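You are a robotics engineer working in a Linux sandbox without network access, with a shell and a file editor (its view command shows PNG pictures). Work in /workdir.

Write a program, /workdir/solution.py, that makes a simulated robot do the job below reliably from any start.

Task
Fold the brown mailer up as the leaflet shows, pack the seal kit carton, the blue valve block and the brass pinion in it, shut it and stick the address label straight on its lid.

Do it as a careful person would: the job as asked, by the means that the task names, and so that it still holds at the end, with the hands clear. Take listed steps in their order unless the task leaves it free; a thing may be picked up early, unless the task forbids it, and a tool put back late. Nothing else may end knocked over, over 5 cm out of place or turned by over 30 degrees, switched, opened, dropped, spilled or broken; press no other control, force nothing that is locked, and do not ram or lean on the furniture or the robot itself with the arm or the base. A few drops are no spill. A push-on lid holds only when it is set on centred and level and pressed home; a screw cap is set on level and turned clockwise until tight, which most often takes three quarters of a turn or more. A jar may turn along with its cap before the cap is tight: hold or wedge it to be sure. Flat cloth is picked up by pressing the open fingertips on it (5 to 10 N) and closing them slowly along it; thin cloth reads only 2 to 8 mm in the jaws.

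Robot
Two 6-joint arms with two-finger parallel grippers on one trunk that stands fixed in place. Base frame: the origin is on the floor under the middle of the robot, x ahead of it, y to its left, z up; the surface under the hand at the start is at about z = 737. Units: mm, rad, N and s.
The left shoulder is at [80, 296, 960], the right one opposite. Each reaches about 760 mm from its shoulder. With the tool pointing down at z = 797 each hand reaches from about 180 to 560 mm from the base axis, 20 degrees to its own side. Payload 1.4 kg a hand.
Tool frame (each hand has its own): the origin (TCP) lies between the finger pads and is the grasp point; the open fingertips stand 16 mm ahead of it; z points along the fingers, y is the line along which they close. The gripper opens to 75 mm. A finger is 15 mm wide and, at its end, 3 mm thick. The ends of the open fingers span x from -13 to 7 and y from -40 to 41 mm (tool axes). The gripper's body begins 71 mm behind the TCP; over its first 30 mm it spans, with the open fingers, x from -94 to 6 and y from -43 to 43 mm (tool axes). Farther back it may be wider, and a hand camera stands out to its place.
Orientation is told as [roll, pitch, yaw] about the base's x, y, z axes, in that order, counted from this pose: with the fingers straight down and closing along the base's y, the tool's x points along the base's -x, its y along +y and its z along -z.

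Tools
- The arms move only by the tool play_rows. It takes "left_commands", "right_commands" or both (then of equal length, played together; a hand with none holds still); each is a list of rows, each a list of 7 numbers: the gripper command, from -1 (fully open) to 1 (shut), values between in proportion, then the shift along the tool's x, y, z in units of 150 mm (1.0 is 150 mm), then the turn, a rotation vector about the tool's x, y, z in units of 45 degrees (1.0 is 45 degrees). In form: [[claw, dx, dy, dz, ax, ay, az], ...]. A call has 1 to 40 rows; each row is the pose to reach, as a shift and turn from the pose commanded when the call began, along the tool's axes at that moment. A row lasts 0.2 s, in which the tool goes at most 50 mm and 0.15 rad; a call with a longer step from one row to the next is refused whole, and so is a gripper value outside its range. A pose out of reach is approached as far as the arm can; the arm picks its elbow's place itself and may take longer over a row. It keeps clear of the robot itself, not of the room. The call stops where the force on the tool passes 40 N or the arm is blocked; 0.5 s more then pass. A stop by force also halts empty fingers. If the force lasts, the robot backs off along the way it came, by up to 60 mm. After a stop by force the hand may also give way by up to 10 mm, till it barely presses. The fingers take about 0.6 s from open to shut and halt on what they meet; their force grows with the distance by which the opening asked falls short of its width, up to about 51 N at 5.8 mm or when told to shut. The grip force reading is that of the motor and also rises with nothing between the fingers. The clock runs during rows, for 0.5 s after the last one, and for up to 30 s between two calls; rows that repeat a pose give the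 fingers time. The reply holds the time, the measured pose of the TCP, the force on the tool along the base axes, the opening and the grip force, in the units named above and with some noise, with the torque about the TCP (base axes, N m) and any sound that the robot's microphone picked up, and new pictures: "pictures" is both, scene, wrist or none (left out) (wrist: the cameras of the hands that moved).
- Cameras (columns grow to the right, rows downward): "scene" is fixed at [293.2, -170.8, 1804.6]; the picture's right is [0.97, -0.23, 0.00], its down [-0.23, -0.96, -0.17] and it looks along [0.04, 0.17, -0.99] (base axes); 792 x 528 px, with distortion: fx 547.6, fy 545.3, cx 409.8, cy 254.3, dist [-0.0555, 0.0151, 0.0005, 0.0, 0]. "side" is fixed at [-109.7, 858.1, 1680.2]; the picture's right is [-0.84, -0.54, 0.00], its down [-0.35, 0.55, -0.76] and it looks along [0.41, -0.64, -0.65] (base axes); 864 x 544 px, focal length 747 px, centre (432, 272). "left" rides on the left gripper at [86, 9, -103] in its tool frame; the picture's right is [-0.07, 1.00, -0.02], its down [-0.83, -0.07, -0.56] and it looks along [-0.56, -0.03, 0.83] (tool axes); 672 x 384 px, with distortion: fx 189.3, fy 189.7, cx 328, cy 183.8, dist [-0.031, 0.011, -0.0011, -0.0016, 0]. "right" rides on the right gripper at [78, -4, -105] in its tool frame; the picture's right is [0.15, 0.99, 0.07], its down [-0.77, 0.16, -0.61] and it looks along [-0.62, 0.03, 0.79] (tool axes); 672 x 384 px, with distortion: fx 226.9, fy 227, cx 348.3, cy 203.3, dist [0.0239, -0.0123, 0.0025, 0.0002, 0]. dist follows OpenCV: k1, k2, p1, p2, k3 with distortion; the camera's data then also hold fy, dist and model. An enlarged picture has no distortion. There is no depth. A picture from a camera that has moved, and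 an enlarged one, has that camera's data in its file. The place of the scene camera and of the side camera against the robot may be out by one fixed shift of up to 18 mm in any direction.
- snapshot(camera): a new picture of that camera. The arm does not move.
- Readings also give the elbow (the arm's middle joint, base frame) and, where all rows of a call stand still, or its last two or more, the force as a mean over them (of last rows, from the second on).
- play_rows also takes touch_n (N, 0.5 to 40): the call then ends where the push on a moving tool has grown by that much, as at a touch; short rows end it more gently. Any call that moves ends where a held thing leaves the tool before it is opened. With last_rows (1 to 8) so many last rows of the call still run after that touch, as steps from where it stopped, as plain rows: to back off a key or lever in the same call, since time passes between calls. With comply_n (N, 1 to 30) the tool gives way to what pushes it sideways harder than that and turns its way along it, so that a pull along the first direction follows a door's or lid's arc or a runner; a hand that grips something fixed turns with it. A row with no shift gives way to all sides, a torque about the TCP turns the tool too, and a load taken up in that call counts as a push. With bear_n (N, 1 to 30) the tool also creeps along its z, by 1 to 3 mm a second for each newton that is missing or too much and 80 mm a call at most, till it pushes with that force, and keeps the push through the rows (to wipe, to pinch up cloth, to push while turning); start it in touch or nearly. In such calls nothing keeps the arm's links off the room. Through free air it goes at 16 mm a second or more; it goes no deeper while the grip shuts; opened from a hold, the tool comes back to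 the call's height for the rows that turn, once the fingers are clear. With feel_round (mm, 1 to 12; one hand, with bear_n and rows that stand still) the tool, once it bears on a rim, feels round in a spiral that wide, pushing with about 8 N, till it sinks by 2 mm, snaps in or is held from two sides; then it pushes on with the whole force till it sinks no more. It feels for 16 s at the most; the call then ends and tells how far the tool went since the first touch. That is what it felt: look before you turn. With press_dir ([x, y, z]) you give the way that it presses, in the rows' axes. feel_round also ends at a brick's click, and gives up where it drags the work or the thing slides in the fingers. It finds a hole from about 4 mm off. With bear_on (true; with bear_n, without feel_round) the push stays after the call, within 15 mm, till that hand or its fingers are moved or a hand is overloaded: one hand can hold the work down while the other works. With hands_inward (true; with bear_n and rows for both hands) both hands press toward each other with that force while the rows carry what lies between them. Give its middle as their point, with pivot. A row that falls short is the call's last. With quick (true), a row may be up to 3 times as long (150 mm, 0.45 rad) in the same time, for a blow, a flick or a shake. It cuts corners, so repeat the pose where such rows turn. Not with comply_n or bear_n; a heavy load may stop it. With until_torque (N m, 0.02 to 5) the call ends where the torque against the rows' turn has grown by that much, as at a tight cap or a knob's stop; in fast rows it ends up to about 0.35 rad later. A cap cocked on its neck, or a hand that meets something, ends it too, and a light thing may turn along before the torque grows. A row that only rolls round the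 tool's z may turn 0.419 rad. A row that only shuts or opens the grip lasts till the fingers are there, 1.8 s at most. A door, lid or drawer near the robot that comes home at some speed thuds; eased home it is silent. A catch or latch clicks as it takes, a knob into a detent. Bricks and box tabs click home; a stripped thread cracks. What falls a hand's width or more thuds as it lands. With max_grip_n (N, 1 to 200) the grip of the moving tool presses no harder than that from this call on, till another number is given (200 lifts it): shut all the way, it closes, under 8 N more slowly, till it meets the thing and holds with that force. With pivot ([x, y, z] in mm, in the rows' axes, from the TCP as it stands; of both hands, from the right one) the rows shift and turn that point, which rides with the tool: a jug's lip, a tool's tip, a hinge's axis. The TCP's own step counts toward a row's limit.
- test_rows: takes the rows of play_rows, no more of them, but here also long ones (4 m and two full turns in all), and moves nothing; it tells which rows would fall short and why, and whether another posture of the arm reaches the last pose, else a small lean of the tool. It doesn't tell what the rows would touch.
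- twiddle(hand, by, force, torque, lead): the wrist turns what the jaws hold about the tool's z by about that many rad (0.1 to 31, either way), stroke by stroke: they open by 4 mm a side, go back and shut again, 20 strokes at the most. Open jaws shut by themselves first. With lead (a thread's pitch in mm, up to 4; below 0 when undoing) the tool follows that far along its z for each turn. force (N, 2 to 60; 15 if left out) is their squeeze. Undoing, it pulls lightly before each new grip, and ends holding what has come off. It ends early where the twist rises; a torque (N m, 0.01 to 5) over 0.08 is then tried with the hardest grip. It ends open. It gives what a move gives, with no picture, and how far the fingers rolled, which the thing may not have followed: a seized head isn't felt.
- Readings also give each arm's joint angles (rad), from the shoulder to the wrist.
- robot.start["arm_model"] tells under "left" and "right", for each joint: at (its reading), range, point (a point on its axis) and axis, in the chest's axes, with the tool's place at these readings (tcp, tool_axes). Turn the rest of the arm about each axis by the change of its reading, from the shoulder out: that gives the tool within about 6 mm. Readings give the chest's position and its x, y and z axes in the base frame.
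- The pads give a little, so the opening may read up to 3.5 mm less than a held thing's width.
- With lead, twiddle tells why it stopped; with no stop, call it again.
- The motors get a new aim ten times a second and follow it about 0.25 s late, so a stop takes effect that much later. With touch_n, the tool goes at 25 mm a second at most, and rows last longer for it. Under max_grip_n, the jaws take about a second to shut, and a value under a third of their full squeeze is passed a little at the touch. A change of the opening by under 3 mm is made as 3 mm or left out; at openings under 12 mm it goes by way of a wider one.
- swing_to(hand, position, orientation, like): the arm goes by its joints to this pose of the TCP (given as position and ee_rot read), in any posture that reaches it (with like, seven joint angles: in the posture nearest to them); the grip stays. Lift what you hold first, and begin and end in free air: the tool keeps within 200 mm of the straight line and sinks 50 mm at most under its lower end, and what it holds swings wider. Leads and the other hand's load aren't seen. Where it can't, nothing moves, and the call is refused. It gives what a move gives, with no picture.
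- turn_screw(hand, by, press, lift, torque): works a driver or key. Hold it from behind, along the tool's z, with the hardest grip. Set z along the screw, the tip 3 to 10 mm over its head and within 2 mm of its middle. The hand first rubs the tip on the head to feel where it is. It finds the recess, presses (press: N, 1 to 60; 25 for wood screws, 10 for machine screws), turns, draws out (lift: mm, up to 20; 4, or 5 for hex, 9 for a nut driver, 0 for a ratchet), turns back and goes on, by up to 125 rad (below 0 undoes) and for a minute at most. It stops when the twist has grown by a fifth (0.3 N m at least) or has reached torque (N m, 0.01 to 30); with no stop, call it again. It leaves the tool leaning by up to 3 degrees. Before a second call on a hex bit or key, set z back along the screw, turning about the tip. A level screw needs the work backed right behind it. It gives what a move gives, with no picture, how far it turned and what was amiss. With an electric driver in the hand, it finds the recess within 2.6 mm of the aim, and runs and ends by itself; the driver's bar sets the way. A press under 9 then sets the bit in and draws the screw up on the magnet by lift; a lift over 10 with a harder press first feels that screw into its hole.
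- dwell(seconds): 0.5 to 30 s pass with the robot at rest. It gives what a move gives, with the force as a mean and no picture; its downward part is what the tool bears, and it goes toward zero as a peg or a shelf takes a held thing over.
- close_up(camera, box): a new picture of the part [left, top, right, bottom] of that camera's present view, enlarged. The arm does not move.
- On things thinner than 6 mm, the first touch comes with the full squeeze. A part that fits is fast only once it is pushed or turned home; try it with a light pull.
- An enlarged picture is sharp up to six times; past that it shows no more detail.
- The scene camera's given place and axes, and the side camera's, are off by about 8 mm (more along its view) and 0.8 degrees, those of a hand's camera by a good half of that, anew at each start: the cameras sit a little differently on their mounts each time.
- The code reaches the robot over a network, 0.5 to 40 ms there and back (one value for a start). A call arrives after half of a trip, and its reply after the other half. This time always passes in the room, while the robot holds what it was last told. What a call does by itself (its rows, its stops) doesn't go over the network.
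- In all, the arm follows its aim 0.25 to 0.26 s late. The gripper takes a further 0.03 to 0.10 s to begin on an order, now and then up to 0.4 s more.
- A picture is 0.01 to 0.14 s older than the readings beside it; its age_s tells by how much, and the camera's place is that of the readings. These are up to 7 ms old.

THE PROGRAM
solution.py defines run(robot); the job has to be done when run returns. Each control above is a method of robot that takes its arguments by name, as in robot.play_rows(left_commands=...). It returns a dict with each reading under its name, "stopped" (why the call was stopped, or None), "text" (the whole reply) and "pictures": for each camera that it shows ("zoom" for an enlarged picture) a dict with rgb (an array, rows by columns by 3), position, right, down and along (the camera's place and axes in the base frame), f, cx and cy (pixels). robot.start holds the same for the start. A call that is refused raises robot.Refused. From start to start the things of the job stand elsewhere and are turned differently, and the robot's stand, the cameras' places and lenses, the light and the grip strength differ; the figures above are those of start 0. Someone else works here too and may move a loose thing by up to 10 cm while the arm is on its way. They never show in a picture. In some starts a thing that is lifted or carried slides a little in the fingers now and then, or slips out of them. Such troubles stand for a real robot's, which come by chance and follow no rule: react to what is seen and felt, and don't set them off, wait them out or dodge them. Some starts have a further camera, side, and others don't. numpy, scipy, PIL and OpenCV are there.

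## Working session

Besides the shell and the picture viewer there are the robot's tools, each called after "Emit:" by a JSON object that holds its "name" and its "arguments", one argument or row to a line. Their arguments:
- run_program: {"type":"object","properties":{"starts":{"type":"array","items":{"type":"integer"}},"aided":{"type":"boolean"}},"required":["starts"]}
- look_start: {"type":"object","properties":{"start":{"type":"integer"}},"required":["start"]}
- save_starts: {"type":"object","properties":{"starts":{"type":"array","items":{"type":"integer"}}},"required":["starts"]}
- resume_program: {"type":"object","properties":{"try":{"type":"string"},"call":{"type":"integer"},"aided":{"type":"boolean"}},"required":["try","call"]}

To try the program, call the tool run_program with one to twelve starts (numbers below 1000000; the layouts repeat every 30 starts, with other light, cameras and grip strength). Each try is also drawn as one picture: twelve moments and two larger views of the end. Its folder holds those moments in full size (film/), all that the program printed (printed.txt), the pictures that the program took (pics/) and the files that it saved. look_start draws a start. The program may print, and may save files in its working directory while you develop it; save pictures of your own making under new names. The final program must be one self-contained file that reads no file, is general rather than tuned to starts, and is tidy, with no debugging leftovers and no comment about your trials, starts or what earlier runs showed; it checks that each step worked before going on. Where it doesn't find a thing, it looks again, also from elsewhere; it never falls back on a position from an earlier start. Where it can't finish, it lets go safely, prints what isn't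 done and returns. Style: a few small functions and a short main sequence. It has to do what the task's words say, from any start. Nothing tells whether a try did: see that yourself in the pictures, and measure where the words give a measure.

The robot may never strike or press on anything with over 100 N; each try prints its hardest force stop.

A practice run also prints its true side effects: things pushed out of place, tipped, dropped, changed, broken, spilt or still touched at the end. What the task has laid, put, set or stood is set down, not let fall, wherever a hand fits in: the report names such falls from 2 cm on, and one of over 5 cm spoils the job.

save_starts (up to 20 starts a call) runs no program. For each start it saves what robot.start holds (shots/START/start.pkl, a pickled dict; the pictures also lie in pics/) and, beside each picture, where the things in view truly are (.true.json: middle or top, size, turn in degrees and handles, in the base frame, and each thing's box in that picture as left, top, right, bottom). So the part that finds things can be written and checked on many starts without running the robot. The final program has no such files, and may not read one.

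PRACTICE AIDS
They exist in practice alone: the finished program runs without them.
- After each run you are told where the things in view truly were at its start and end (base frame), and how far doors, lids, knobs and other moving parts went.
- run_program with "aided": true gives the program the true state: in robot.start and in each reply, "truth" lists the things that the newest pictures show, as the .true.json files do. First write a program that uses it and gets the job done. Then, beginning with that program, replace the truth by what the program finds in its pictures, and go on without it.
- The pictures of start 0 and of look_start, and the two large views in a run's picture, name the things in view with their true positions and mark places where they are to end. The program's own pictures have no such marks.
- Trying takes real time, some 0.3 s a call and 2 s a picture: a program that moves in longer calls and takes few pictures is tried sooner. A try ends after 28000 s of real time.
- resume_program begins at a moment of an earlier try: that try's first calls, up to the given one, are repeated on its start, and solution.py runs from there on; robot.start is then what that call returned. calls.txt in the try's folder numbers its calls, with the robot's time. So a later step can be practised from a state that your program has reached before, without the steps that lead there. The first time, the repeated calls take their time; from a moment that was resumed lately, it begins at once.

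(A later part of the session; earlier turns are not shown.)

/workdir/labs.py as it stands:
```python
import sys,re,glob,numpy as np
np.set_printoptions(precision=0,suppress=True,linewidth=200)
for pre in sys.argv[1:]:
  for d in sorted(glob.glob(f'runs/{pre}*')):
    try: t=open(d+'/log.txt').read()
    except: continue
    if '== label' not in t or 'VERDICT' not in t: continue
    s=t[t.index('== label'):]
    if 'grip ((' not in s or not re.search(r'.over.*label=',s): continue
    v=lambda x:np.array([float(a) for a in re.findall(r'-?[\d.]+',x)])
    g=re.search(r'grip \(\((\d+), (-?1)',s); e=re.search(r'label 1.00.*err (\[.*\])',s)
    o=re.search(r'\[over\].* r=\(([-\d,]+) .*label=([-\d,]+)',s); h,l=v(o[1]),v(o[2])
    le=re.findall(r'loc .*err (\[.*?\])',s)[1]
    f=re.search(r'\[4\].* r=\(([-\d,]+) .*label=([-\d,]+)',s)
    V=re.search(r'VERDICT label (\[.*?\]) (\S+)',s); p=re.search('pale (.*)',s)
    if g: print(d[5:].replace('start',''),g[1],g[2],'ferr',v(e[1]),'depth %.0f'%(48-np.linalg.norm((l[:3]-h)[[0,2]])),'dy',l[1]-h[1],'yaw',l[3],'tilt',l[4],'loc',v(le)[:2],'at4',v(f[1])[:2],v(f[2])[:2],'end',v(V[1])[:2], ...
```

Emit:
{"name": "run_program", "arguments": {
  "starts": [25,86,91,92,93,94,95,96,97,98,99,100],
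  "aided": true
}}

```text
start 25: the program ran to its end; ended at 807 s after 507 calls; force stops 0; side effects: none; picture: runs/087_start25/film.png
truly, at the start (base frame, mm): brown mailer middle [455.0, 52.0, 743.0], turned -53.0 degrees; seal kit carton middle [393.0, 482.0, 750.0], turned 174.0 degrees; brown mailer inside top [458.0, 55.0, 744.0], turned -53.0 degrees; blue valve block middle [523.0, 348.0, 749.0], turned -155.0 degrees; brass pinion middle [237.0, 346.0, 749.0], turned -28.0 degrees; address label middle [424.0, -456.0, 816.0], turned -89.0 degrees; brown mailer front wall middle [373.0, -10.0, 743.0], turned to 0.0 degrees (shut 90.0, open 0.0); brown mailer left inner wall middle [320.0, 231.0, 743.0], turned to 0.0 degrees (shut 90.0, open 0.0); brown mailer left wall top middle [343.0, 200.0, 743.0], turned to 0.0 degrees (shut 90.0, open 0.0); brown mailer left front ear middle [292.0, 99.0, 743.0], turned to -0.0 degrees (shut 90.0, open 0.0); brown mailer left outer wall middle [367.0, 168.0, 743.0], turned to 0.0 degrees (shut 90.0, open 0.0); brown mailer left back ear middle [454.0, 221.0, 743.0], turned to 0.0 degrees (shut 90.0, open 0.0); brown mailer right front ear middle [455.0, -117.0, 743.0], turned to -0.0 degrees (shut 90.0, open 0.0); brown mailer left lid wing middle [543.0, 275.0, 743.0], turned to 0.0 degrees (shut 90.0, open 0.0); brown mailer right outer wall middle [542.0, -63.0, 743.0], turned to -0.0 degrees (shut 90.0, open 0.0); brown mailer back wall middle [537.0, 115.0, 743.0], turned to -0.0 degrees (shut 90.0, open 0.0)
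truly, at the end (base frame, mm): brown mailer middle [455.0, -16.0, 743.0], turned -81.0 degrees; seal kit carton middle [460.0, -61.0, 753.0], turned -171.0 degrees; brown mailer inside top [459.0, -15.0, 744.0], turned -81.0 degrees; blue valve block middle [447.0, 31.0, 752.0], turned -171.0 degrees; brass pinion middle [450.0, -10.0, 752.0], turned -98.0 degrees; address label middle [453.0, -19.0, 816.0], turned -81.0 degrees
truly, parts that move: brown mailer front wall turns from 90 (shut) to 0 (open) degrees: 0 at the start, 0 to 150.6 on the way, 89.4 at the end; brown mailer left inner wall turns from 90 (shut) to 0 (open) degrees: 0 at the start, -0.6 to 110.2 on the way, 100.8 at the end; brown mailer left wall top turns from 90 (shut) to 0 (open) degrees: 0 at the start, -1.1 to 80.4 on the way, 78.5 at the end; brown mailer left front ear turns from 90 (shut) to 0 (open) degrees: -0 at the start, -42.5 to 158.3 on the way, 89.6 at the end; brown mailer left outer wall turns from 90 (shut) to 0 (open) degrees: 0 at the start, -5.3 to 90.3 on the way, 89.7 at the end; brown mailer left back ear turns from 90 (shut) to 0 (open) degrees: 0 at the start, 0 to 157.5 on the way, 89.6 at the end; brown mailer right front ear turns from 90 (shut) to 0 (open) degrees: -0 at the start, -42.6 to 158 on the way, 89.6 at the end; brown mailer left lid wing turns from 90 (shut) to 0 (open) degrees: 0 at the start, 0 to 172 on the way, 103.2 at the end

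start 86: the program ran to its end; ended at 741 s after 442 calls; force stops 0; side effects: none; picture: runs/087_start86/film.png
truly, at the start (base frame, mm): brown mailer middle [433.0, -78.0, 737.0], turned -120.0 degrees; seal kit carton middle [518.0, 272.0, 743.0], turned -140.0 degrees; brown mailer inside top [436.0, -80.0, 738.0], turned -120.0 degrees; blue valve block middle [701.0, 46.0, 743.0], turned -153.0 degrees; brass pinion middle [405.0, 202.0, 744.0], turned -98.0 degrees; address label middle [463.0, -495.0, 810.0], turned -114.0 degrees; brown mailer right outer wall middle [361.0, -204.0, 737.0], turned to -0.0 degrees (shut 90.0, open 0.0); brown mailer right wall top middle [341.0, -238.0, 737.0], turned to 0.0 degrees (shut 90.0, open 0.0); brown mailer right front ear middle [277.0, -144.0, 737.0], turned to -0.0 degrees (shut 90.0, open 0.0); brown mailer right inner wall middle [321.0, -272.0, 737.0], turned to 0.0 degrees (shut 90.0, open 0.0); brown mailer right back ear middle [454.0, -246.0, 737.0], turned to 0.0 degrees (shut 90.0, open 0.0); brown mailer front wall middle [344.0, -27.0, 737.0], turned to 0.0 degrees (shut 90.0, open 0.0); brown mailer back wall middle [522.0, -129.0, 737.0], turned to -0.0 degrees (shut 90.0, open 0.0); brown mailer right lid wing middle [549.0, -288.0, 737.0], turned to 0.0 degrees (shut 90.0, open 0.0); brown mailer lid middle [610.0, -180.0, 737.0], turned to -0.0 degrees (shut 90.0, open 0.0); brown mailer left outer wall middle [505.0, 48.0, 737.0], turned to 0.0 degrees (shut 90.0, open 0.0)
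truly, at the end (base frame, mm): brown mailer middle [404.0, 2.0, 737.0], turned -90.0 degrees; seal kit carton middle [409.0, -39.0, 746.0], turned 180.0 degrees; brown mailer inside top [408.0, 2.0, 738.0], turned -90.0 degrees; blue valve block middle [710.0, 121.0, 743.0], turned 147.0 degrees; brass pinion middle [427.0, 408.0, 744.0], turned -109.0 degrees; address label middle [463.0, -495.0, 810.0], turned -114.0 degrees; brown mailer left lid wing middle [472.0, 127.0, 876.0], turned to 0.1 degrees (shut 90.0, open 0.0); brown mailer lid middle [472.0, 2.0, 875.0], turned to 0.5 degrees (shut 90.0, open 0.0); brown mailer back wall middle [471.0, 2.0, 774.0], turned to 89.1 degrees (shut 90.0, open 0.0); brown mailer left back ear middle [440.0, 107.0, 773.0], turned to 89.6 degrees (shut 90.0, open 0.0); brown mailer tuck flap middle [473.0, 2.0, 973.0], turned to 0.0 degrees (shut 90.0, open 0.0); brown mailer left wall top middle [404.0, 107.0, 811.0], turned to 79.7 degrees (shut 90.0, open 0.0); brown mailer left inner wall middle [404.0, 104.0, 775.0], turned to 99.6 degrees (shut 90.0, open 0.0); brown mailer left outer wall middle [404.0, 111.0, 774.0], turned to 89.7 degrees (shut 90.0, open 0.0); brown mailer right lid wing middle [472.0, -122.0, 876.0], turned to 0.6 degrees (shut 90.0, open 0.0); brown mailer left front ear middle [367.0, 107.0, 773.0], turned to 89.6 degrees (shut 90.0, open 0.0)
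truly, parts that move: brown mailer right outer wall turns from 90 (shut) to 0 (open) degrees: -0 at the start, -6.3 to 90.3 on the way, 89.7 at the end; brown mailer right wall top turns from 90 (shut) to 0 (open) degrees: 0 at the start, -1.3 to 99.4 on the way, 80.2 at the end; brown mailer right front ear turns from 90 (shut) to 0 (open) degrees: -0 at the start, -40.5 to 159.4 on the way, 89.6 at the end; brown mailer right inner wall turns from 90 (shut) to 0 (open) degrees: 0 at the start, -0.9 to 104.3 on the way, 99.2 at the end; brown mailer right back ear turns from 90 (shut) to 0 (open) degrees: 0 at the start, 0 to 156.2 on the way, 89.6 at the end; brown mailer front wall turns from 90 (shut) to 0 (open) degrees: 0 at the start, 0 to 150 on the way, 89 at the end; brown mailer back wall turns from 90 (shut) to 0 (open) degrees: -0 at the start, -0 to 90 on the way, 89.1 at the end; brown mailer right lid wing turns from 90 (shut) to 0 (open) degrees: 0 at the start, 0 to 0.6 on the way, 0.6 at the end

start 91: the program ran to its end; ended at 763 s after 487 calls; force stops 0; side effects: none; picture: runs/087_start91/film.png
truly, at the start (base frame, mm): brown mailer middle [401.0, -76.0, 737.0], turned -76.0 degrees; seal kit carton middle [638.0, 225.0, 744.0], turned 157.0 degrees; brown mailer inside top [405.0, -75.0, 739.0], turned -76.0 degrees; blue valve block middle [576.0, 176.0, 744.0], turned -9.0 degrees; brass pinion middle [431.0, 216.0, 744.0], turned -165.0 degrees; address label middle [404.0, -449.0, 811.0], turned -86.0 degrees; brown mailer front wall middle [302.0, -100.0, 737.0], turned to 0.0 degrees (shut 90.0, open 0.0); brown mailer right front ear middle [335.0, -231.0, 737.0], turned to -0.0 degrees (shut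 90.0, open 0.0); brown mailer right outer wall middle [436.0, -217.0, 737.0], turned to -0.0 degrees (shut 90.0, open 0.0); brown mailer left front ear middle [270.0, 31.0, 737.0], turned to -0.0 degrees (shut 90.0, open 0.0); brown mailer right wall top middle [445.0, -255.0, 737.0], turned to 0.0 degrees (shut 90.0, open 0.0); brown mailer left outer wall middle [367.0, 65.0, 737.0], turned to 0.0 degrees (shut 90.0, open 0.0); brown mailer back wall middle [502.0, -51.0, 737.0], turned to -0.0 degrees (shut 90.0, open 0.0); brown mailer right inner wall middle [455.0, -294.0, 737.0], turned to 0.0 degrees (shut 90.0, open 0.0); brown mailer right back ear middle [532.0, -183.0, 737.0], turned to 0.0 degrees (shut 90.0, open 0.0); brown mailer left wall top middle [357.0, 104.0, 737.0], turned to 0.0 degrees (shut 90.0, open 0.0)
truly, at the end (base frame, mm): brown mailer middle [462.0, 3.0, 737.0], turned -75.0 degrees; seal kit carton middle [473.0, -39.0, 747.0], turned -165.0 degrees; brown mailer inside top [466.0, 4.0, 739.0], turned -75.0 degrees; blue valve block middle [453.0, 54.0, 747.0], turned 13.0 degrees; brass pinion middle [459.0, 9.0, 747.0], turned 160.0 degrees; address label middle [460.0, 2.0, 810.0], turned -75.0 degrees
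truly, parts that move: brown mailer front wall turns from 90 (shut) to 0 (open) degrees: 0 at the start, 0 to 144.5 on the way, 89.4 at the end; brown mailer right front ear turns from 90 (shut) to 0 (open) degrees: -0 at the start, -22.9 to 158.5 on the way, 89.6 at the end; brown mailer right outer wall turns from 90 (shut) to 0 (open) degrees: -0 at the start, -7.2 to 90.3 on the way, 89.7 at the end; brown mailer left front ear turns from 90 (shut) to 0 (open) degrees: -0 at the start, -21.9 to 159.1 on the way, 89.6 at the end; brown mailer right wall top turns from 90 (shut) to 0 (open) degrees: 0 at the start, -1.7 to 99.4 on the way, 81 at the end; brown mailer left outer wall turns from 90 (shut) to 0 (open) degrees: 0 at the start, -5.5 to 90.2 on the way, 89.7 at the end; brown mailer back wall turns from 90 (shut) to 0 (open) degrees: -0 at the start, -0 to 91.1 on the way, 90.9 at the end; brown mailer right inner wall turns from 90 (shut) to 0 (open) degrees: 0 at the start, -1.1 to 108.7 on the way, 98.4 at the end

start 92: the program ran to its end; ended at 884 s after 537 calls; force stops 0; side effects: none; picture: runs/087_start92/film.png
truly, at the start (base frame, mm): brown mailer middle [339.0, 9.0, 745.0], turned -102.0 degrees; seal kit carton middle [327.0, 343.0, 751.0], turned 134.0 degrees; brown mailer inside top [343.0, 8.0, 746.0], turned -102.0 degrees; blue valve block middle [507.0, 270.0, 752.0], turned -164.0 degrees; brass pinion middle [207.0, 251.0, 752.0], turned 103.0 degrees; address label middle [368.0, -452.0, 818.0], turned -61.0 degrees; brown mailer front wall middle [238.0, 30.0, 745.0], turned to 0.0 degrees (shut 90.0, open 0.0); brown mailer left inner wall middle [384.0, 229.0, 745.0], turned to 0.0 degrees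 (shut 90.0, open 0.0); brown mailer left wall top middle [376.0, 190.0, 745.0], turned to 0.0 degrees (shut 90.0, open 0.0); brown mailer right front ear middle [212.0, -103.0, 745.0], turned to -0.0 degrees (shut 90.0, open 0.0); brown mailer left outer wall middle [368.0, 151.0, 745.0], turned to 0.0 degrees (shut 90.0, open 0.0); brown mailer left front ear middle [266.0, 162.0, 745.0], turned to -0.0 degrees (shut 90.0, open 0.0); brown mailer right outer wall middle [310.0, -133.0, 745.0], turned to -0.0 degrees (shut 90.0, open 0.0); brown mailer right wall top middle [302.0, -172.0, 745.0], turned to 0.0 degrees (shut 90.0, open 0.0); brown mailer right inner wall middle [294.0, -210.0, 745.0], turned to 0.0 degrees (shut 90.0, open 0.0); brown mailer left back ear middle [465.0, 121.0, 745.0], turned to 0.0 degrees (shut 90.0, open 0.0)
truly, at the end (base frame, mm): brown mailer middle [449.0, 42.0, 745.0], turned -76.0 degrees; seal kit carton middle [463.0, -1.0, 754.0], turned -165.0 degrees; brown mailer inside top [453.0, 43.0, 746.0], turned -76.0 degrees; blue valve block middle [440.0, 92.0, 755.0], turned -166.0 degrees; brass pinion middle [439.0, 47.0, 755.0], turned 133.0 degrees; address label middle [450.0, 40.0, 817.0], turned -75.0 degrees
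truly, parts that move: brown mailer front wall turns from 90 (shut) to 0 (open) degrees: 0 at the start, 0 to 148.2 on the way, 89.4 at the end; brown mailer left inner wall turns from 90 (shut) to 0 (open) degrees: 0 at the start, -0.7 to 113.1 on the way, 101.7 at the end; brown mailer left wall top turns from 90 (shut) to 0 (open) degrees: 0 at the start, -1 to 80.9 on the way, 77.6 at the end; brown mailer right front ear turns from 90 (shut) to 0 (open) degrees: -0 at the start, -30.8 to 159 on the way, 89.6 at the end; brown mailer left outer wall turns from 90 (shut) to 0 (open) degrees: 0 at the start, -5.4 to 90.3 on the way, 89.7 at the end; brown mailer left front ear turns from 90 (shut) to 0 (open) degrees: -0 at the start, -31 to 159.5 on the way, 89.6 at the end; brown mailer right outer wall turns from 90 (shut) to 0 (open) degrees: -0 at the start, -6.7 to 90.2 on the way, 89.6 at the end; brown mailer right wall top turns from 90 (shut) to 0 (open) degrees: 0 at the start, -1.4 to 99.2 on the way, 87.9 at the end

start 93: the program ran to its end; ended at 727 s after 451 calls; force stops 0; side effects: none; picture: runs/087_start93/film.png
truly, at the start (base frame, mm): brown mailer middle [394.0, -4.0, 733.0], turned -103.0 degrees; seal kit carton middle [384.0, 300.0, 739.0], turned 130.0 degrees; brown mailer inside top [398.0, -4.0, 734.0], turned -103.0 degrees; blue valve block middle [489.0, 300.0, 739.0], turned -113.0 degrees; brass pinion middle [561.0, 246.0, 740.0], turned -145.0 degrees; address label middle [455.0, -440.0, 806.0], turned -91.0 degrees; label feeder middle [490.0, -441.0, 769.0], turned -91.0 degrees; brown mailer right inner wall middle [344.0, -222.0, 733.0], turned to 0.0 degrees (shut 90.0, open 0.0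); brown mailer right wall top middle [353.0, -184.0, 733.0], turned to 0.0 degrees (shut 90.0, open 0.0); brown mailer right outer wall middle [362.0, -145.0, 733.0], turned to -0.0 degrees (shut 90.0, open 0.0); brown mailer right front ear middle [265.0, -112.0, 733.0], turned to -0.0 degrees (shut 90.0, open 0.0); brown mailer right back ear middle [463.0, -158.0, 733.0], turned to 0.0 degrees (shut 90.0, open 0.0); brown mailer left inner wall middle [444.0, 215.0, 733.0], turned to 0.0 degrees (shut 90.0, open 0.0)
truly, at the end (base frame, mm): brown mailer middle [436.0, -24.0, 733.0], turned -86.0 degrees; seal kit carton middle [435.0, -69.0, 742.0], turned -178.0 degrees; brown mailer inside top [440.0, -24.0, 734.0], turned -86.0 degrees; blue valve block middle [429.0, 28.0, 742.0], turned -177.0 degrees; brass pinion middle [434.0, -19.0, 743.0], turned 142.0 degrees; address label middle [433.0, -28.0, 805.0], turned -86.0 degrees
truly, parts that move: brown mailer right inner wall turns from 90 (shut) to 0 (open) degrees: 0 at the start, -1.1 to 109.5 on the way, 97.3 at the end; brown mailer right wall top turns from 90 (shut) to 0 (open) degrees: 0 at the start, -1.7 to 99.1 on the way, 82.1 at the end; brown mailer right outer wall turns from 90 (shut) to 0 (open) degrees: -0 at the start, -7 to 90.2 on the way, 89.7 at the end; brown mailer right front ear turns from 90 (shut) to 0 (open) degrees: -0 at the start, -23.8 to 162.6 on the way, 89.6 at the end; brown mailer right back ear turns from 90 (shut) to 0 (open) degrees: 0 at the start, 0 to 157.9 on the way, 89.6 at the end; brown mailer left inner wall turns from 90 (shut) to 0 (open) degrees: 0 at the start, -1.1 to 104.9 on the way, 98.4 at the end; brown mailer left wall top turns from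 90 (shut) to 0 (open) degrees: 0 at the start, -1.7 to 98.9 on the way, 81 at the end; brown mailer left outer wall turns from 90 (shut) to 0 (open) degrees: 0 at the start, -7.1 to 90.1 on the way, 89.7 at the end

start 94: the program ran to its end; ended at 999 s after 635 calls; force stops 0; side effects: none; picture: runs/087_start94/film.png
truly, at the start (base frame, mm): brown mailer middle [427.0, -112.0, 750.0], turned -112.0 degrees; seal kit carton middle [512.0, 262.0, 757.0], turned 62.0 degrees; brown mailer inside top [430.0, -114.0, 751.0], turned -112.0 degrees; blue valve block middle [604.0, 243.0, 756.0], turned -136.0 degrees; brass pinion middle [399.0, 267.0, 757.0], turned 166.0 degrees; address label middle [542.0, -454.0, 823.0], turned -140.0 degrees; brown mailer left front ear middle [384.0, 51.0, 750.0], turned to -0.0 degrees (shut 90.0, open 0.0); brown mailer front wall middle [332.0, -73.0, 750.0], turned to 0.0 degrees (shut 90.0, open 0.0); brown mailer left outer wall middle [482.0, 22.0, 750.0], turned to 0.0 degrees (shut 90.0, open 0.0); brown mailer left wall top middle [497.0, 58.0, 750.0], turned to 0.0 degrees (shut 90.0, open 0.0); brown mailer left inner wall middle [512.0, 95.0, 750.0], turned to 0.0 degrees (shut 90.0, open 0.0); brown mailer right inner wall middle [341.0, -320.0, 750.0], turned to 0.0 degrees (shut 90.0, open 0.0); brown mailer right wall top middle [356.0, -283.0, 750.0], turned to 0.0 degrees (shut 90.0, open 0.0); brown mailer right outer wall middle [371.0, -246.0, 750.0], turned to -0.0 degrees (shut 90.0, open 0.0); brown mailer left back ear middle [572.0, -26.0, 750.0], turned to 0.0 degrees (shut 90.0, open 0.0); brown mailer right front ear middle [281.0, -198.0, 750.0], turned to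 -0.0 degrees (shut 90.0, open 0.0)
truly, at the end (base frame, mm): brown mailer middle [402.0, -7.0, 750.0], turned -82.0 degrees; seal kit carton middle [406.0, -49.0, 760.0], turned 7.0 degrees; brown mailer inside top [406.0, -7.0, 751.0], turned -82.0 degrees; blue valve block middle [395.0, 45.0, 759.0], turned -173.0 degrees; brass pinion middle [399.0, -2.0, 760.0], turned 143.0 degrees; address label middle [398.0, -11.0, 822.0], turned -82.0 degrees
truly, parts that move: brown mailer left front ear turns from 90 (shut) to 0 (open) degrees: -0 at the start, -36.5 to 158.9 on the way, 89.6 at the end; brown mailer front wall turns from 90 (shut) to 0 (open) degrees: 0 at the start, 0 to 148.9 on the way, 89.3 at the end; brown mailer left outer wall turns from 90 (shut) to 0 (open) degrees: 0 at the start, -4.9 to 90 on the way, 89.7 at the end; brown mailer left wall top turns from 90 (shut) to 0 (open) degrees: 0 at the start, -1.3 to 88.1 on the way, 83.9 at the end; brown mailer left inner wall turns from 90 (shut) to 0 (open) degrees: 0 at the start, -1.1 to 110.3 on the way, 95.5 at the end; brown mailer right inner wall turns from 90 (shut) to 0 (open) degrees: 0 at the start, -0.7 to 104.4 on the way, 99.3 at the end; brown mailer right wall top turns from 90 (shut) to 0 (open) degrees: 0 at the start, -1.3 to 99.4 on the way, 80.1 at the end; brown mailer right outer wall turns from 90 (shut) to 0 (open) degrees: -0 at the start, -5.6 to 90.3 on the way, 89.7 at the end

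start 95: the program ran to its end; ended at 802 s after 500 calls; force stops 0; side effects: none; picture: runs/087_start95/film.png
truly, at the start (base frame, mm): brown mailer middle [429.0, -20.0, 751.0], turned -115.0 degrees; seal kit carton middle [594.0, 392.0, 758.0], turned 84.0 degrees; brown mailer inside top [432.0, -22.0, 752.0], turned -115.0 degrees; blue valve block middle [403.0, 329.0, 757.0], turned -179.0 degrees; brass pinion middle [459.0, 436.0, 758.0], turned 16.0 degrees; address label middle [471.0, -389.0, 824.0], turned -78.0 degrees; label feeder middle [505.0, -381.0, 787.0], turned -78.0 degrees; brown mailer right inner wall middle [335.0, -224.0, 751.0], turned to 0.0 degrees (shut 90.0, open 0.0); brown mailer right wall top middle [351.0, -188.0, 751.0], turned to 0.0 degrees (shut 90.0, open 0.0); brown mailer right outer wall middle [368.0, -152.0, 751.0], turned to 0.0 degrees (shut 90.0, open 0.0); brown mailer right back ear middle [465.0, -186.0, 751.0], turned to 0.0 degrees (shut 90.0, open 0.0); brown mailer right front ear middle [280.0, -101.0, 751.0], turned to -0.0 degrees (shut 90.0, open 0.0); brown mailer right lid wing middle [563.0, -219.0, 751.0], turned to 0.0 degrees (shut 90.0, open 0.0)
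truly, at the end (base frame, mm): brown mailer middle [435.0, 15.0, 751.0], turned -74.0 degrees; seal kit carton middle [452.0, -23.0, 761.0], turned 17.0 degrees; brown mailer inside top [439.0, 16.0, 752.0], turned -74.0 degrees; blue valve block middle [426.0, 67.0, 760.0], turned -164.0 degrees; brass pinion middle [432.0, 26.0, 761.0], turned 9.0 degrees; address label middle [431.0, 11.0, 823.0], turned -73.0 degrees
truly, parts that move: brown mailer right inner wall turns from 90 (shut) to 0 (open) degrees: 0 at the start, -1.1 to 104.9 on the way, 99.3 at the end; brown mailer right wall top turns from 90 (shut) to 0 (open) degrees: 0 at the start, -1.7 to 99.2 on the way, 80.1 at the end; brown mailer right outer wall turns from 90 (shut) to 0 (open) degrees: 0 at the start, -7.5 to 90.3 on the way, 89.7 at the end; brown mailer right back ear turns from 90 (shut) to 0 (open) degrees: 0 at the start, 0 to 150.7 on the way, 89.6 at the end; brown mailer right front ear turns from 90 (shut) to 0 (open) degrees: -0 at the start, -38.5 to 157.9 on the way, 89.6 at the end; brown mailer right lid wing turns from 90 (shut) to 0 (open) degrees: 0 at the start, 0 to 172 on the way, 103.1 at the end; brown mailer left front ear turns from 90 (shut) to 0 (open) degrees: -0 at the start, -38.5 to 159.5 on the way, 89.6 at the end; brown mailer left wall top turns from 90 (shut) to 0 (open) degrees: 0 at the start, -1.3 to 80 on the way, 78 at the end

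start 96: the program ran to its end; ended at 797 s after 499 calls; force stops 0; side effects: none; picture: runs/087_start96/film.png
truly, at the start (base frame, mm): brown mailer middle [317.0, 80.0, 739.0], turned -114.0 degrees; seal kit carton middle [450.0, 458.0, 746.0], turned 51.0 degrees; brown mailer inside top [321.0, 78.0, 741.0], turned -114.0 degrees; blue valve block middle [573.0, 240.0, 746.0], turned 172.0 degrees; brass pinion middle [368.0, 377.0, 746.0], turned -91.0 degrees; address label middle [246.0, -403.0, 813.0], turned -108.0 degrees; brown mailer right outer wall middle [258.0, -52.0, 739.0], turned to -0.0 degrees (shut 90.0, open 0.0); brown mailer left front ear middle [280.0, 245.0, 739.0], turned to -0.0 degrees (shut 90.0, open 0.0); brown mailer right wall top middle [241.0, -89.0, 739.0], turned to 0.0 degrees (shut 90.0, open 0.0); brown mailer right front ear middle [169.0, -1.0, 739.0], turned to -0.0 degrees (shut 90.0, open 0.0); brown mailer right back ear middle [354.0, -85.0, 739.0], turned to 0.0 degrees (shut 90.0, open 0.0); brown mailer left wall top middle [393.0, 248.0, 739.0], turned to 0.0 degrees (shut 90.0, open 0.0); brown mailer left inner wall middle [409.0, 284.0, 739.0], turned to 0.0 degrees (shut 90.0, open 0.0); brown mailer right inner wall middle [225.0, -124.0, 739.0], turned to 0.0 degrees (shut 90.0, open 0.0); brown mailer left outer wall middle [377.0, 212.0, 739.0], turned to 0.0 degrees (shut 90.0, open 0.0); brown mailer front wall middle [224.0, 122.0, 739.0], turned to 0.0 degrees (shut 90.0, open 0.0)
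truly, at the end (base frame, mm): brown mailer middle [422.0, 7.0, 739.0], turned -85.0 degrees; seal kit carton middle [430.0, -35.0, 749.0], turned 5.0 degrees; brown mailer inside top [426.0, 7.0, 741.0], turned -85.0 degrees; blue valve block middle [417.0, 57.0, 749.0], turned -175.0 degrees; brass pinion middle [418.0, 13.0, 749.0], turned -119.0 degrees; address label middle [419.0, 7.0, 812.0], turned -85.0 degrees; label feeder middle [313.0, -415.0, 775.0], turned -125.0 degrees
truly, parts that move: brown mailer right outer wall turns from 90 (shut) to 0 (open) degrees: -0 at the start, -6.2 to 90.3 on the way, 89.7 at the end; brown mailer left front ear turns from 90 (shut) to 0 (open) degrees: -0 at the start, -41.1 to 162 on the way, 89.6 at the end; brown mailer right wall top turns from 90 (shut) to 0 (open) degrees: 0 at the start, -1.3 to 99.5 on the way, 80.3 at the end; brown mailer right front ear turns from 90 (shut) to 0 (open) degrees: -0 at the start, -41 to 159.7 on the way, 89.6 at the end; brown mailer right back ear turns from 90 (shut) to 0 (open) degrees: 0 at the start, 0 to 155 on the way, 89.6 at the end; brown mailer left wall top turns from 90 (shut) to 0 (open) degrees: 0 at the start, -1.2 to 94.1 on the way, 80.2 at the end; brown mailer left inner wall turns from 90 (shut) to 0 (open) degrees: 0 at the start, -0.7 to 109 on the way, 99.1 at the end; brown mailer right inner wall turns from 90 (shut) to 0 (open) degrees: 0 at the start, -0.9 to 108.1 on the way, 99.1 at the end

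start 97: the program ran to its end; ended at 228 s after 138 calls; force stops 0; side effects: none; picture: runs/087_start97/film.png
truly, at the start (base frame, mm): brown mailer middle [370.0, -35.0, 734.0], turned -100.0 degrees; seal kit carton middle [682.0, 190.0, 741.0], turned -86.0 degrees; brown mailer inside top [374.0, -36.0, 736.0], turned -100.0 degrees; blue valve block middle [361.0, 331.0, 740.0], turned 4.0 degrees; brass pinion middle [291.0, 307.0, 741.0], turned 102.0 degrees; address label middle [365.0, -475.0, 808.0], turned -114.0 degrees; brown mailer front wall middle [269.0, -17.0, 734.0], turned to 0.0 degrees (shut 90.0, open 0.0); brown mailer right outer wall middle [345.0, -178.0, 734.0], turned to -0.0 degrees (shut 90.0, open 0.0); brown mailer right front ear middle [246.0, -151.0, 734.0], turned to -0.0 degrees (shut 90.0, open 0.0); brown mailer right wall top middle [338.0, -217.0, 734.0], turned to 0.0 degrees (shut 90.0, open 0.0); brown mailer back wall middle [471.0, -53.0, 734.0], turned to -0.0 degrees (shut 90.0, open 0.0); brown mailer right back ear middle [447.0, -186.0, 734.0], turned to 0.0 degrees (shut 90.0, open 0.0); brown mailer right inner wall middle [331.0, -256.0, 734.0], turned to 0.0 degrees (shut 90.0, open 0.0); brown mailer left front ear middle [293.0, 115.0, 734.0], turned to -0.0 degrees (shut 90.0, open 0.0); brown mailer left outer wall middle [395.0, 108.0, 734.0], turned to 0.0 degrees (shut 90.0, open 0.0); brown mailer left wall top middle [402.0, 147.0, 734.0], turned to 0.0 degrees (shut 90.0, open 0.0)
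truly, at the end (base frame, mm): brown mailer middle [370.0, -35.0, 734.0], turned -100.0 degrees; seal kit carton middle [511.0, 363.0, 741.0], turned 7.0 degrees; brown mailer inside top [374.0, -36.0, 736.0], turned -100.0 degrees; blue valve block middle [361.0, 331.0, 740.0], turned 4.0 degrees; brass pinion middle [434.0, 403.0, 741.0], turned 37.0 degrees; address label middle [365.0, -475.0, 808.0], turned -114.0 degrees; label feeder middle [397.0, -489.0, 770.0], turned -114.0 degrees
truly, parts that move: brown mailer front wall turns from 90 (shut) to 0 (open) degrees: 0 at the start, 0 to 0 on the way, 0 at the end; brown mailer right outer wall turns from 90 (shut) to 0 (open) degrees: -0 at the start, -0 to -0 on the way, -0 at the end; brown mailer right front ear turns from 90 (shut) to 0 (open) degrees: -0 at the start, -0 to -0 on the way, -0 at the end; brown mailer right wall top turns from 90 (shut) to 0 (open) degrees: 0 at the start, 0 to 0 on the way, 0 at the end; brown mailer back wall turns from 90 (shut) to 0 (open) degrees: -0 at the start, -0 to -0 on the way, -0 at the end; brown mailer right back ear turns from 90 (shut) to 0 (open) degrees: 0 at the start, 0 to 0 on the way, 0 at the end; brown mailer right inner wall turns from 90 (shut) to 0 (open) degrees: 0 at the start, 0 to 0 on the way, 0 at the end; brown mailer left front ear turns from 90 (shut) to 0 (open) degrees: -0 at the start, -0 to -0 on the way, -0 at the end

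start 98: the program ran to its end; ended at 579 s after 342 calls; force stops 0; side effects: none; picture: runs/087_start98/film.png
truly, at the start (base frame, mm): brown mailer middle [347.0, 216.0, 741.0], turned -86.0 degrees; seal kit carton middle [601.0, 447.0, 747.0], turned 86.0 degrees; brown mailer inside top [351.0, 216.0, 742.0], turned -86.0 degrees; blue valve block middle [457.0, 568.0, 747.0], turned -110.0 degrees; brass pinion middle [258.0, 573.0, 747.0], turned 55.0 degrees; address label middle [633.0, -50.0, 814.0], turned -107.0 degrees; brown mailer right front ear middle [255.0, 73.0, 741.0], turned to -0.0 degrees (shut 90.0, open 0.0); brown mailer right outer wall middle [357.0, 71.0, 741.0], turned to -0.0 degrees (shut 90.0, open 0.0); brown mailer right wall top middle [360.0, 31.0, 741.0], turned to 0.0 degrees (shut 90.0, open 0.0); brown mailer right inner wall middle [363.0, -8.0, 741.0], turned to 0.0 degrees (shut 90.0, open 0.0); brown mailer front wall middle [244.0, 208.0, 741.0], turned to 0.0 degrees (shut 90.0, open 0.0); brown mailer left outer wall middle [336.0, 360.0, 741.0], turned to 0.0 degrees (shut 90.0, open 0.0); brown mailer right back ear middle [458.0, 88.0, 741.0], turned to 0.0 degrees (shut 90.0, open 0.0); brown mailer left front ear middle [235.0, 343.0, 741.0], turned to -0.0 degrees (shut 90.0, open 0.0); brown mailer left wall top middle [333.0, 400.0, 741.0], turned to 0.0 degrees (shut 90.0, open 0.0); brown mailer left inner wall middle [330.0, 439.0, 741.0], turned to 0.0 degrees (shut 90.0, open 0.0)
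truly, at the end (base frame, mm): brown mailer middle [364.0, 183.0, 765.0], turned -108.0 degrees; seal kit carton middle [367.0, 550.0, 747.0], turned 34.0 degrees; brown mailer inside top [368.0, 182.0, 765.0], turned -108.0 degrees; blue valve block middle [457.0, 568.0, 747.0], turned -110.0 degrees; brass pinion middle [258.0, 573.0, 747.0], turned 55.0 degrees; address label middle [633.0, -50.0, 814.0], turned -107.0 degrees
truly, parts that move: brown mailer right front ear turns from 90 (shut) to 0 (open) degrees: -0 at the start, -25 to 158.2 on the way, 80.7 at the end; brown mailer right outer wall turns from 90 (shut) to 0 (open) degrees: -0 at the start, -0.9 to 5.6 on the way, 0 at the end; brown mailer right wall top turns from 90 (shut) to 0 (open) degrees: 0 at the start, 0 to 1.2 on the way, 0.7 at the end; brown mailer right inner wall turns from 90 (shut) to 0 (open) degrees: 0 at the start, 0 to 0 on the way, -0 at the end; brown mailer front wall turns from 90 (shut) to 0 (open) degrees: 0 at the start, 0 to 146 on the way, 79 at the end; brown mailer left outer wall turns from 90 (shut) to 0 (open) degrees: 0 at the start, -8.1 to 90.1 on the way, 49.2 at the end; brown mailer right back ear turns from 90 (shut) to 0 (open) degrees: 0 at the start, 0 to 160 on the way, 88.7 at the end; brown mailer left front ear turns from 90 (shut) to 0 (open) degrees: -0 at the start, -24.7 to 158.2 on the way, 88.5 at the end

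start 99: the program ran to its end; ended at 772 s after 470 calls; force stops 0; side effects: none; picture: runs/087_start99/film.png
truly, at the start (base frame, mm): brown mailer middle [391.0, 168.0, 736.0], turned -84.0 degrees; seal kit carton middle [582.0, 532.0, 742.0], turned 62.0 degrees; brown mailer inside top [395.0, 168.0, 737.0], turned -84.0 degrees; blue valve block middle [465.0, 682.0, 742.0], turned -157.0 degrees; brass pinion middle [289.0, 579.0, 742.0], turned 176.0 degrees; address label middle [687.0, -192.0, 809.0], turned -45.0 degrees; brown mailer right front ear middle [304.0, 23.0, 736.0], turned to -0.0 degrees (shut 90.0, open 0.0); brown mailer front wall middle [289.0, 157.0, 736.0], turned to 0.0 degrees (shut 90.0, open 0.0); brown mailer right outer wall middle [406.0, 24.0, 736.0], turned to -0.0 degrees (shut 90.0, open 0.0); brown mailer right wall top middle [410.0, -16.0, 736.0], turned to 0.0 degrees (shut 90.0, open 0.0); brown mailer right inner wall middle [414.0, -55.0, 736.0], turned to 0.0 degrees (shut 90.0, open 0.0); brown mailer left inner wall middle [368.0, 391.0, 736.0], turned to 0.0 degrees (shut 90.0, open 0.0); brown mailer left wall top middle [372.0, 352.0, 736.0], turned to 0.0 degrees (shut 90.0, open 0.0); brown mailer left outer wall middle [376.0, 312.0, 736.0], turned to 0.0 degrees (shut 90.0, open 0.0); brown mailer left front ear middle [276.0, 292.0, 736.0], turned to -0.0 degrees (shut 90.0, open 0.0); brown mailer right back ear middle [506.0, 44.0, 736.0], turned to 0.0 degrees (shut 90.0, open 0.0)
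truly, at the end (base frame, mm): brown mailer middle [450.0, -44.0, 736.0], turned -81.0 degrees; seal kit carton middle [458.0, -88.0, 745.0], turned 9.0 degrees; brown mailer inside top [454.0, -44.0, 737.0], turned -81.0 degrees; blue valve block middle [434.0, 7.0, 745.0], turned -171.0 degrees; brass pinion middle [436.0, -32.0, 745.0], turned 134.0 degrees; address label middle [444.0, -47.0, 808.0], turned -80.0 degrees
truly, parts that move: brown mailer right front ear turns from 90 (shut) to 0 (open) degrees: -0 at the start, -26.4 to 157.6 on the way, 89.6 at the end; brown mailer front wall turns from 90 (shut) to 0 (open) degrees: 0 at the start, 0 to 146.4 on the way, 89.3 at the end; brown mailer right outer wall turns from 90 (shut) to 0 (open) degrees: -0 at the start, -7.2 to 90 on the way, 89.7 at the end; brown mailer right wall top turns from 90 (shut) to 0 (open) degrees: 0 at the start, -1.6 to 98.4 on the way, 82.7 at the end; brown mailer right inner wall turns from 90 (shut) to 0 (open) degrees: 0 at the start, -1.1 to 109.7 on the way, 96.7 at the end; brown mailer left inner wall turns from 90 (shut) to 0 (open) degrees: 0 at the start, -0.8 to 106.6 on the way, 100.5 at the end; brown mailer left wall top turns from 90 (shut) to 0 (open) degrees: 0 at the start, -1.4 to 88.8 on the way, 78.8 at the end; brown mailer left outer wall turns from 90 (shut) to 0 (open) degrees: 0 at the start, -6.2 to 90.3 on the way, 89.7 at the end

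start 100: the program ran to its end; ended at 751 s after 464 calls; force stops 0; side effects: none; picture: runs/087_start100/film.png
truly, at the start (base frame, mm): brown mailer middle [453.0, -72.0, 740.0], turned -48.0 degrees; seal kit carton middle [427.0, 340.0, 747.0], turned -157.0 degrees; brown mailer inside top [456.0, -69.0, 742.0], turned -48.0 degrees; blue valve block middle [569.0, 304.0, 747.0], turned 10.0 degrees; brass pinion middle [317.0, 202.0, 747.0], turned 152.0 degrees; address label middle [619.0, -384.0, 814.0], turned -73.0 degrees; brown mailer front wall middle [377.0, -140.0, 740.0], turned to 0.0 degrees (shut 90.0, open 0.0); brown mailer left inner wall middle [304.0, 96.0, 740.0], turned to 0.0 degrees (shut 90.0, open 0.0); brown mailer left front ear middle [288.0, -38.0, 740.0], turned to -0.0 degrees (shut 90.0, open 0.0); brown mailer left wall top middle [330.0, 66.0, 740.0], turned to 0.0 degrees (shut 90.0, open 0.0); brown mailer left outer wall middle [357.0, 37.0, 740.0], turned to 0.0 degrees (shut 90.0, open 0.0); brown mailer left back ear middle [439.0, 97.0, 740.0], turned to 0.0 degrees (shut 90.0, open 0.0); brown mailer right front ear middle [467.0, -240.0, 740.0], turned to -0.0 degrees (shut 90.0, open 0.0); brown mailer left lid wing middle [524.0, 158.0, 740.0], turned to 0.0 degrees (shut 90.0, open 0.0); brown mailer back wall middle [530.0, -3.0, 740.0], turned to -0.0 degrees (shut 90.0, open 0.0); brown mailer right outer wall middle [550.0, -180.0, 740.0], turned to -0.0 degrees (shut 90.0, open 0.0)
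truly, at the end (base frame, mm): brown mailer middle [448.0, -1.0, 740.0], turned -74.0 degrees; seal kit carton middle [463.0, -45.0, 750.0], turned -164.0 degrees; brown mailer inside top [452.0, 0.0, 742.0], turned -74.0 degrees; brass pinion middle [443.0, 3.0, 750.0], turned -103.0 degrees; address label middle [444.0, -3.0, 813.0], turned -74.0 degrees
truly, parts that move: brown mailer front wall turns from 90 (shut) to 0 (open) degrees: 0 at the start, 0 to 148.1 on the way, 89.4 at the end; brown mailer left inner wall turns from 90 (shut) to 0 (open) degrees: 0 at the start, -1 to 110.4 on the way, 98.8 at the end; brown mailer left front ear turns from 90 (shut) to 0 (open) degrees: -0 at the start, -30 to 157.8 on the way, 89.6 at the end; brown mailer left wall top turns from 90 (shut) to 0 (open) degrees: 0 at the start, -1.6 to 90 on the way, 80.6 at the end; brown mailer left outer wall turns from 90 (shut) to 0 (open) degrees: 0 at the start, -6.7 to 90.3 on the way, 89.7 at the end; brown mailer left back ear turns from 90 (shut) to 0 (open) degrees: 0 at the start, 0 to 156.4 on the way, 89.6 at the end; brown mailer right front ear turns from 90 (shut) to 0 (open) degrees: -0 at the start, -30.2 to 156.5 on the way, 89.6 at the end; brown mailer left lid wing turns from 90 (shut) to 0 (open) degrees: 0 at the start, 0 to 172 on the way, 103.2 at the end
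```

```bash
cd /workdir && ./sm 087 220; python3 labs.py 087
```

```text
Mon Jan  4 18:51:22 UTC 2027
# runs/087_start25: == end call 501, drags 3, lifts 6, presses 2
NOTE 2 2 stopped in row 2 (left hand): the held thing left the tool; the commanded pose is now the measured one
VERDICT label [-2.4 -2.7 74.5] 0.0 2 lid [ 0. 0. 72.5] LIW=101 LLW=103 LWT=78 RLW=103
# runs/087_start86: == block call 418, drags 1, lifts 6, presses 2
NOTE 2 2 left hand : row 2 (row 2: the arm can't take that pose from this posture; short by 11.0 mm and 0.0 rad)
NOTE 1 9 left hand : row 1 (row 1: the arm can't take that pose from this posture; short by 23.0 mm and 0.0 rad)
RETRY Failed('a pose was out of reach') carry_out:1628 fetch:1355 set_aside:1331 draw_near:1307
NOTE 2 2 left hand : row 2 (row 2: the arm can't take that pose from this posture; short by 12.0 mm and 0.0 rad)
NOTE 1 9 left hand : row 1 (row 1: the arm can't take that pose from this posture; short by 23.0 mm and 0.0 rad)
RETRY Failed('a pose was out of reach') carry_out:1628 fetch:1355 set_aside:1331 draw_near:1307
NOTE 2 2 left hand : row 2 (row 2: the arm can't take that pose from this posture; short by 12.0 mm and 0.0 rad)
NOTE 1 9 left hand : row 1 (row 1: the arm can't take that pose from this posture; short by 25.0 mm and 0.0 rad)
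EXC Failed('a pose was out of reach') carry_out:1628 fetch:1355 set_aside:1331 draw_near:1307
# runs/087_start91: == end call 482, drags 2, lifts 6, presses 2
VERDICT label [-2.2 -0.4 74.5] 0.0 2 lid [ 1. -0.3 72.5] LIW=100 LLW=103 LWT=80 RIW=98 RLW=103 RWT=81
# runs/087_start92: == end call 532, drags 3, lifts 6, presses 2
VERDICT label [ 0.5 -2.2 73.5] 1.0 2 lid [ 0.2 1. 72.5] LIW=102 LLW=103 LWT=78 RLW=103
# runs/087_start93: == end call 446, drags 0, lifts 6, presses 2
VERDICT label [-3.3 -3.8 73.5] 0.0 2 lid [ 1. -0.1 71.5] LIW=98 LLW=103 LWT=81 RIW=97 RLW=103 RWT=82
# runs/087_start94: == end call 630, drags 1, lifts 6, presses 2
RETRY Failed('the pinion could not be picked up') carry_out:1628 fetch:1362
RETRY Failed('the pinion could not be picked up') carry_out:1628 fetch:1362
VERDICT label [-4.5 -3.4 73.5] 0.0 2 lid [ 0. 0. 72.5] LIW=96 LLW=103 LWT=84 RIW=99 RLW=103 RWT=80
# runs/087_start95: == end call 495, drags 2, lifts 6, presses 2
VERDICT label [-4.9 -2.7 73.5] 1.0 2 lid [ 0. 0. 72.5] LIW=101 LLW=103 LWT=78 RIW=99 RLW=103 RWT=80
# runs/087_start96: == end call 494, drags 1, lifts 6, presses 2
VERDICT label [-3. 0.3 74.5] 0.0 2 lid [ 1. -0.1 72.5] LIW=99 LLW=103 LWT=80 RIW=99 RLW=103 RWT=80
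# runs/087_start97: == layout call 53, drags 0, lifts 0, presses 0
RETRY Failed('the carton is not to be seen') lay_out:1616 clear_parts:1347 set_aside:1336 seek:797
RETRY Failed('the carton is not to be seen') lay_out:1616 clear_parts:1347 set_aside:1332 pick:1264 seek:797
EXC Failed('the carton is not to be seen') lay_out:1616 clear_parts:1347 set_aside:1332 pick:1264 seek:797
# runs/087_start98: == rollL call 277, drags 1, lifts 8, presses 1
RETRY Failed('a flap has not stayed folded') carry_out:1631 check_folds:643
NOTE 2 11 right hand : row 2 (row 2: joint 4 at its end (1 is at the shoulder); short by 3.0 mm and 0.105 rad)
RETRY Failed('the tabs have not clicked home') carry_out:1630 first_side:1200 finish_side:1190 press_tabs:1180
RETRY Failed('the mailer is not to be seen as it should be') carry_out:1625 locate:633
EXC Failed('the mailer is not to be seen as it should be') carry_out:1625 locate:633
# runs/087_start99: == end call 465, drags 2, lifts 6, presses 2
VERDICT label [-6.4 -2. 73.5] 1.0 2 lid [ 0. 0. 71.5] LIW=100 LLW=103 LWT=79 RIW=97 RLW=103 RWT=83
# runs/087_start100: == end call 459, drags 2, lifts 6, presses 2
VERDICT label [-4.4 -0.8 74.5] 0.0 2 lid [ 0. 0. 72.5] LIW=99 LLW=103 LWT=81 RIW=99 RLW=103 RWT=80
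087_100 45 1 ferr [-6.  1.] depth 17 dy -1.0 yaw -89.0 tilt 39.0 loc [ 0. -1.] at4 [-35.   3.] [-2.  1.] end [-4. -1.] 0.0 pale [-5.5 -1.5] [63. 95.] 0.0
087_25 45 1 ferr [3. 2.] depth 20 dy -2.0 yaw -91.0 tilt 39.0 loc [-0. -0.] at4 [-31.   1.] [-0. -2.] end [-2. -3.] 0.0 pale [-3. -3.] [64. 96.] 0.0
087_91 45 1 ferr [-2.  1.] depth 18 dy -1.0 yaw -90.0 tilt 39.0 loc [ 0. -0.] at4 [-31.   3.] [-1.  1.] end [-2. -0.] 0.0 pale [-2.5  0. ] [64. 95.] 0.0
087_92 45 1 ferr [-4.  3.] depth 20 dy -4.0 yaw -89.0 tilt 39.0 loc [-1. -2.] at4 [-26.   6.] [ 4. -0.] end [ 0. -2.] 1.0 pale [ 0. -3.] [64. 96.] 0.0
087_93 45 -1 ferr [-1.  2.] depth 18 dy -2.0 yaw -90.0 tilt 38.0 loc [-1.  0.] at4 [-33.   0.] [-0. -3.] end [-3. -4.] 0.0 pale [-3. -3.] [64. 96.] 0.0
087_94 45 -1 ferr [-2.  3.] depth 13 dy 1.0 yaw -90.0 tilt 38.0 loc [-1. -0.] at4 [-39.  -2.] [-1. -3.] end [-4. -3.] 0.0 pale [-4.5 -3. ] [64. 95.] 0.0
087_95 45 1 ferr [-1.  3.] depth 17 dy 0.0 yaw -89.0 tilt 39.0 loc [0. 0.] at4 [-36.  -0.] [-3. -2.] end [-5. -3.] 1.0 pale [-5.  -1.5] [96. 63.] 0.0
087_96 65 -1 ferr [4. 4.] depth 14 dy -4.0 yaw -90.0 tilt 39.0 loc [1. 1.] at4 [-37.   4.] [-2. -1.] end [-3.  0.] 0.0 pale [-4. -0.] [64. 96.] 0.0
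087_99 40 1 ferr [-0.  2.] depth 21 dy 2.0 yaw -89.0 tilt 38.0 loc [-0.  1.] at4 [-33.  -4.] [-4. -3.] end [-6. -2.] 1.0 pale [-6. -1.] [64. 96.] 0.0
```

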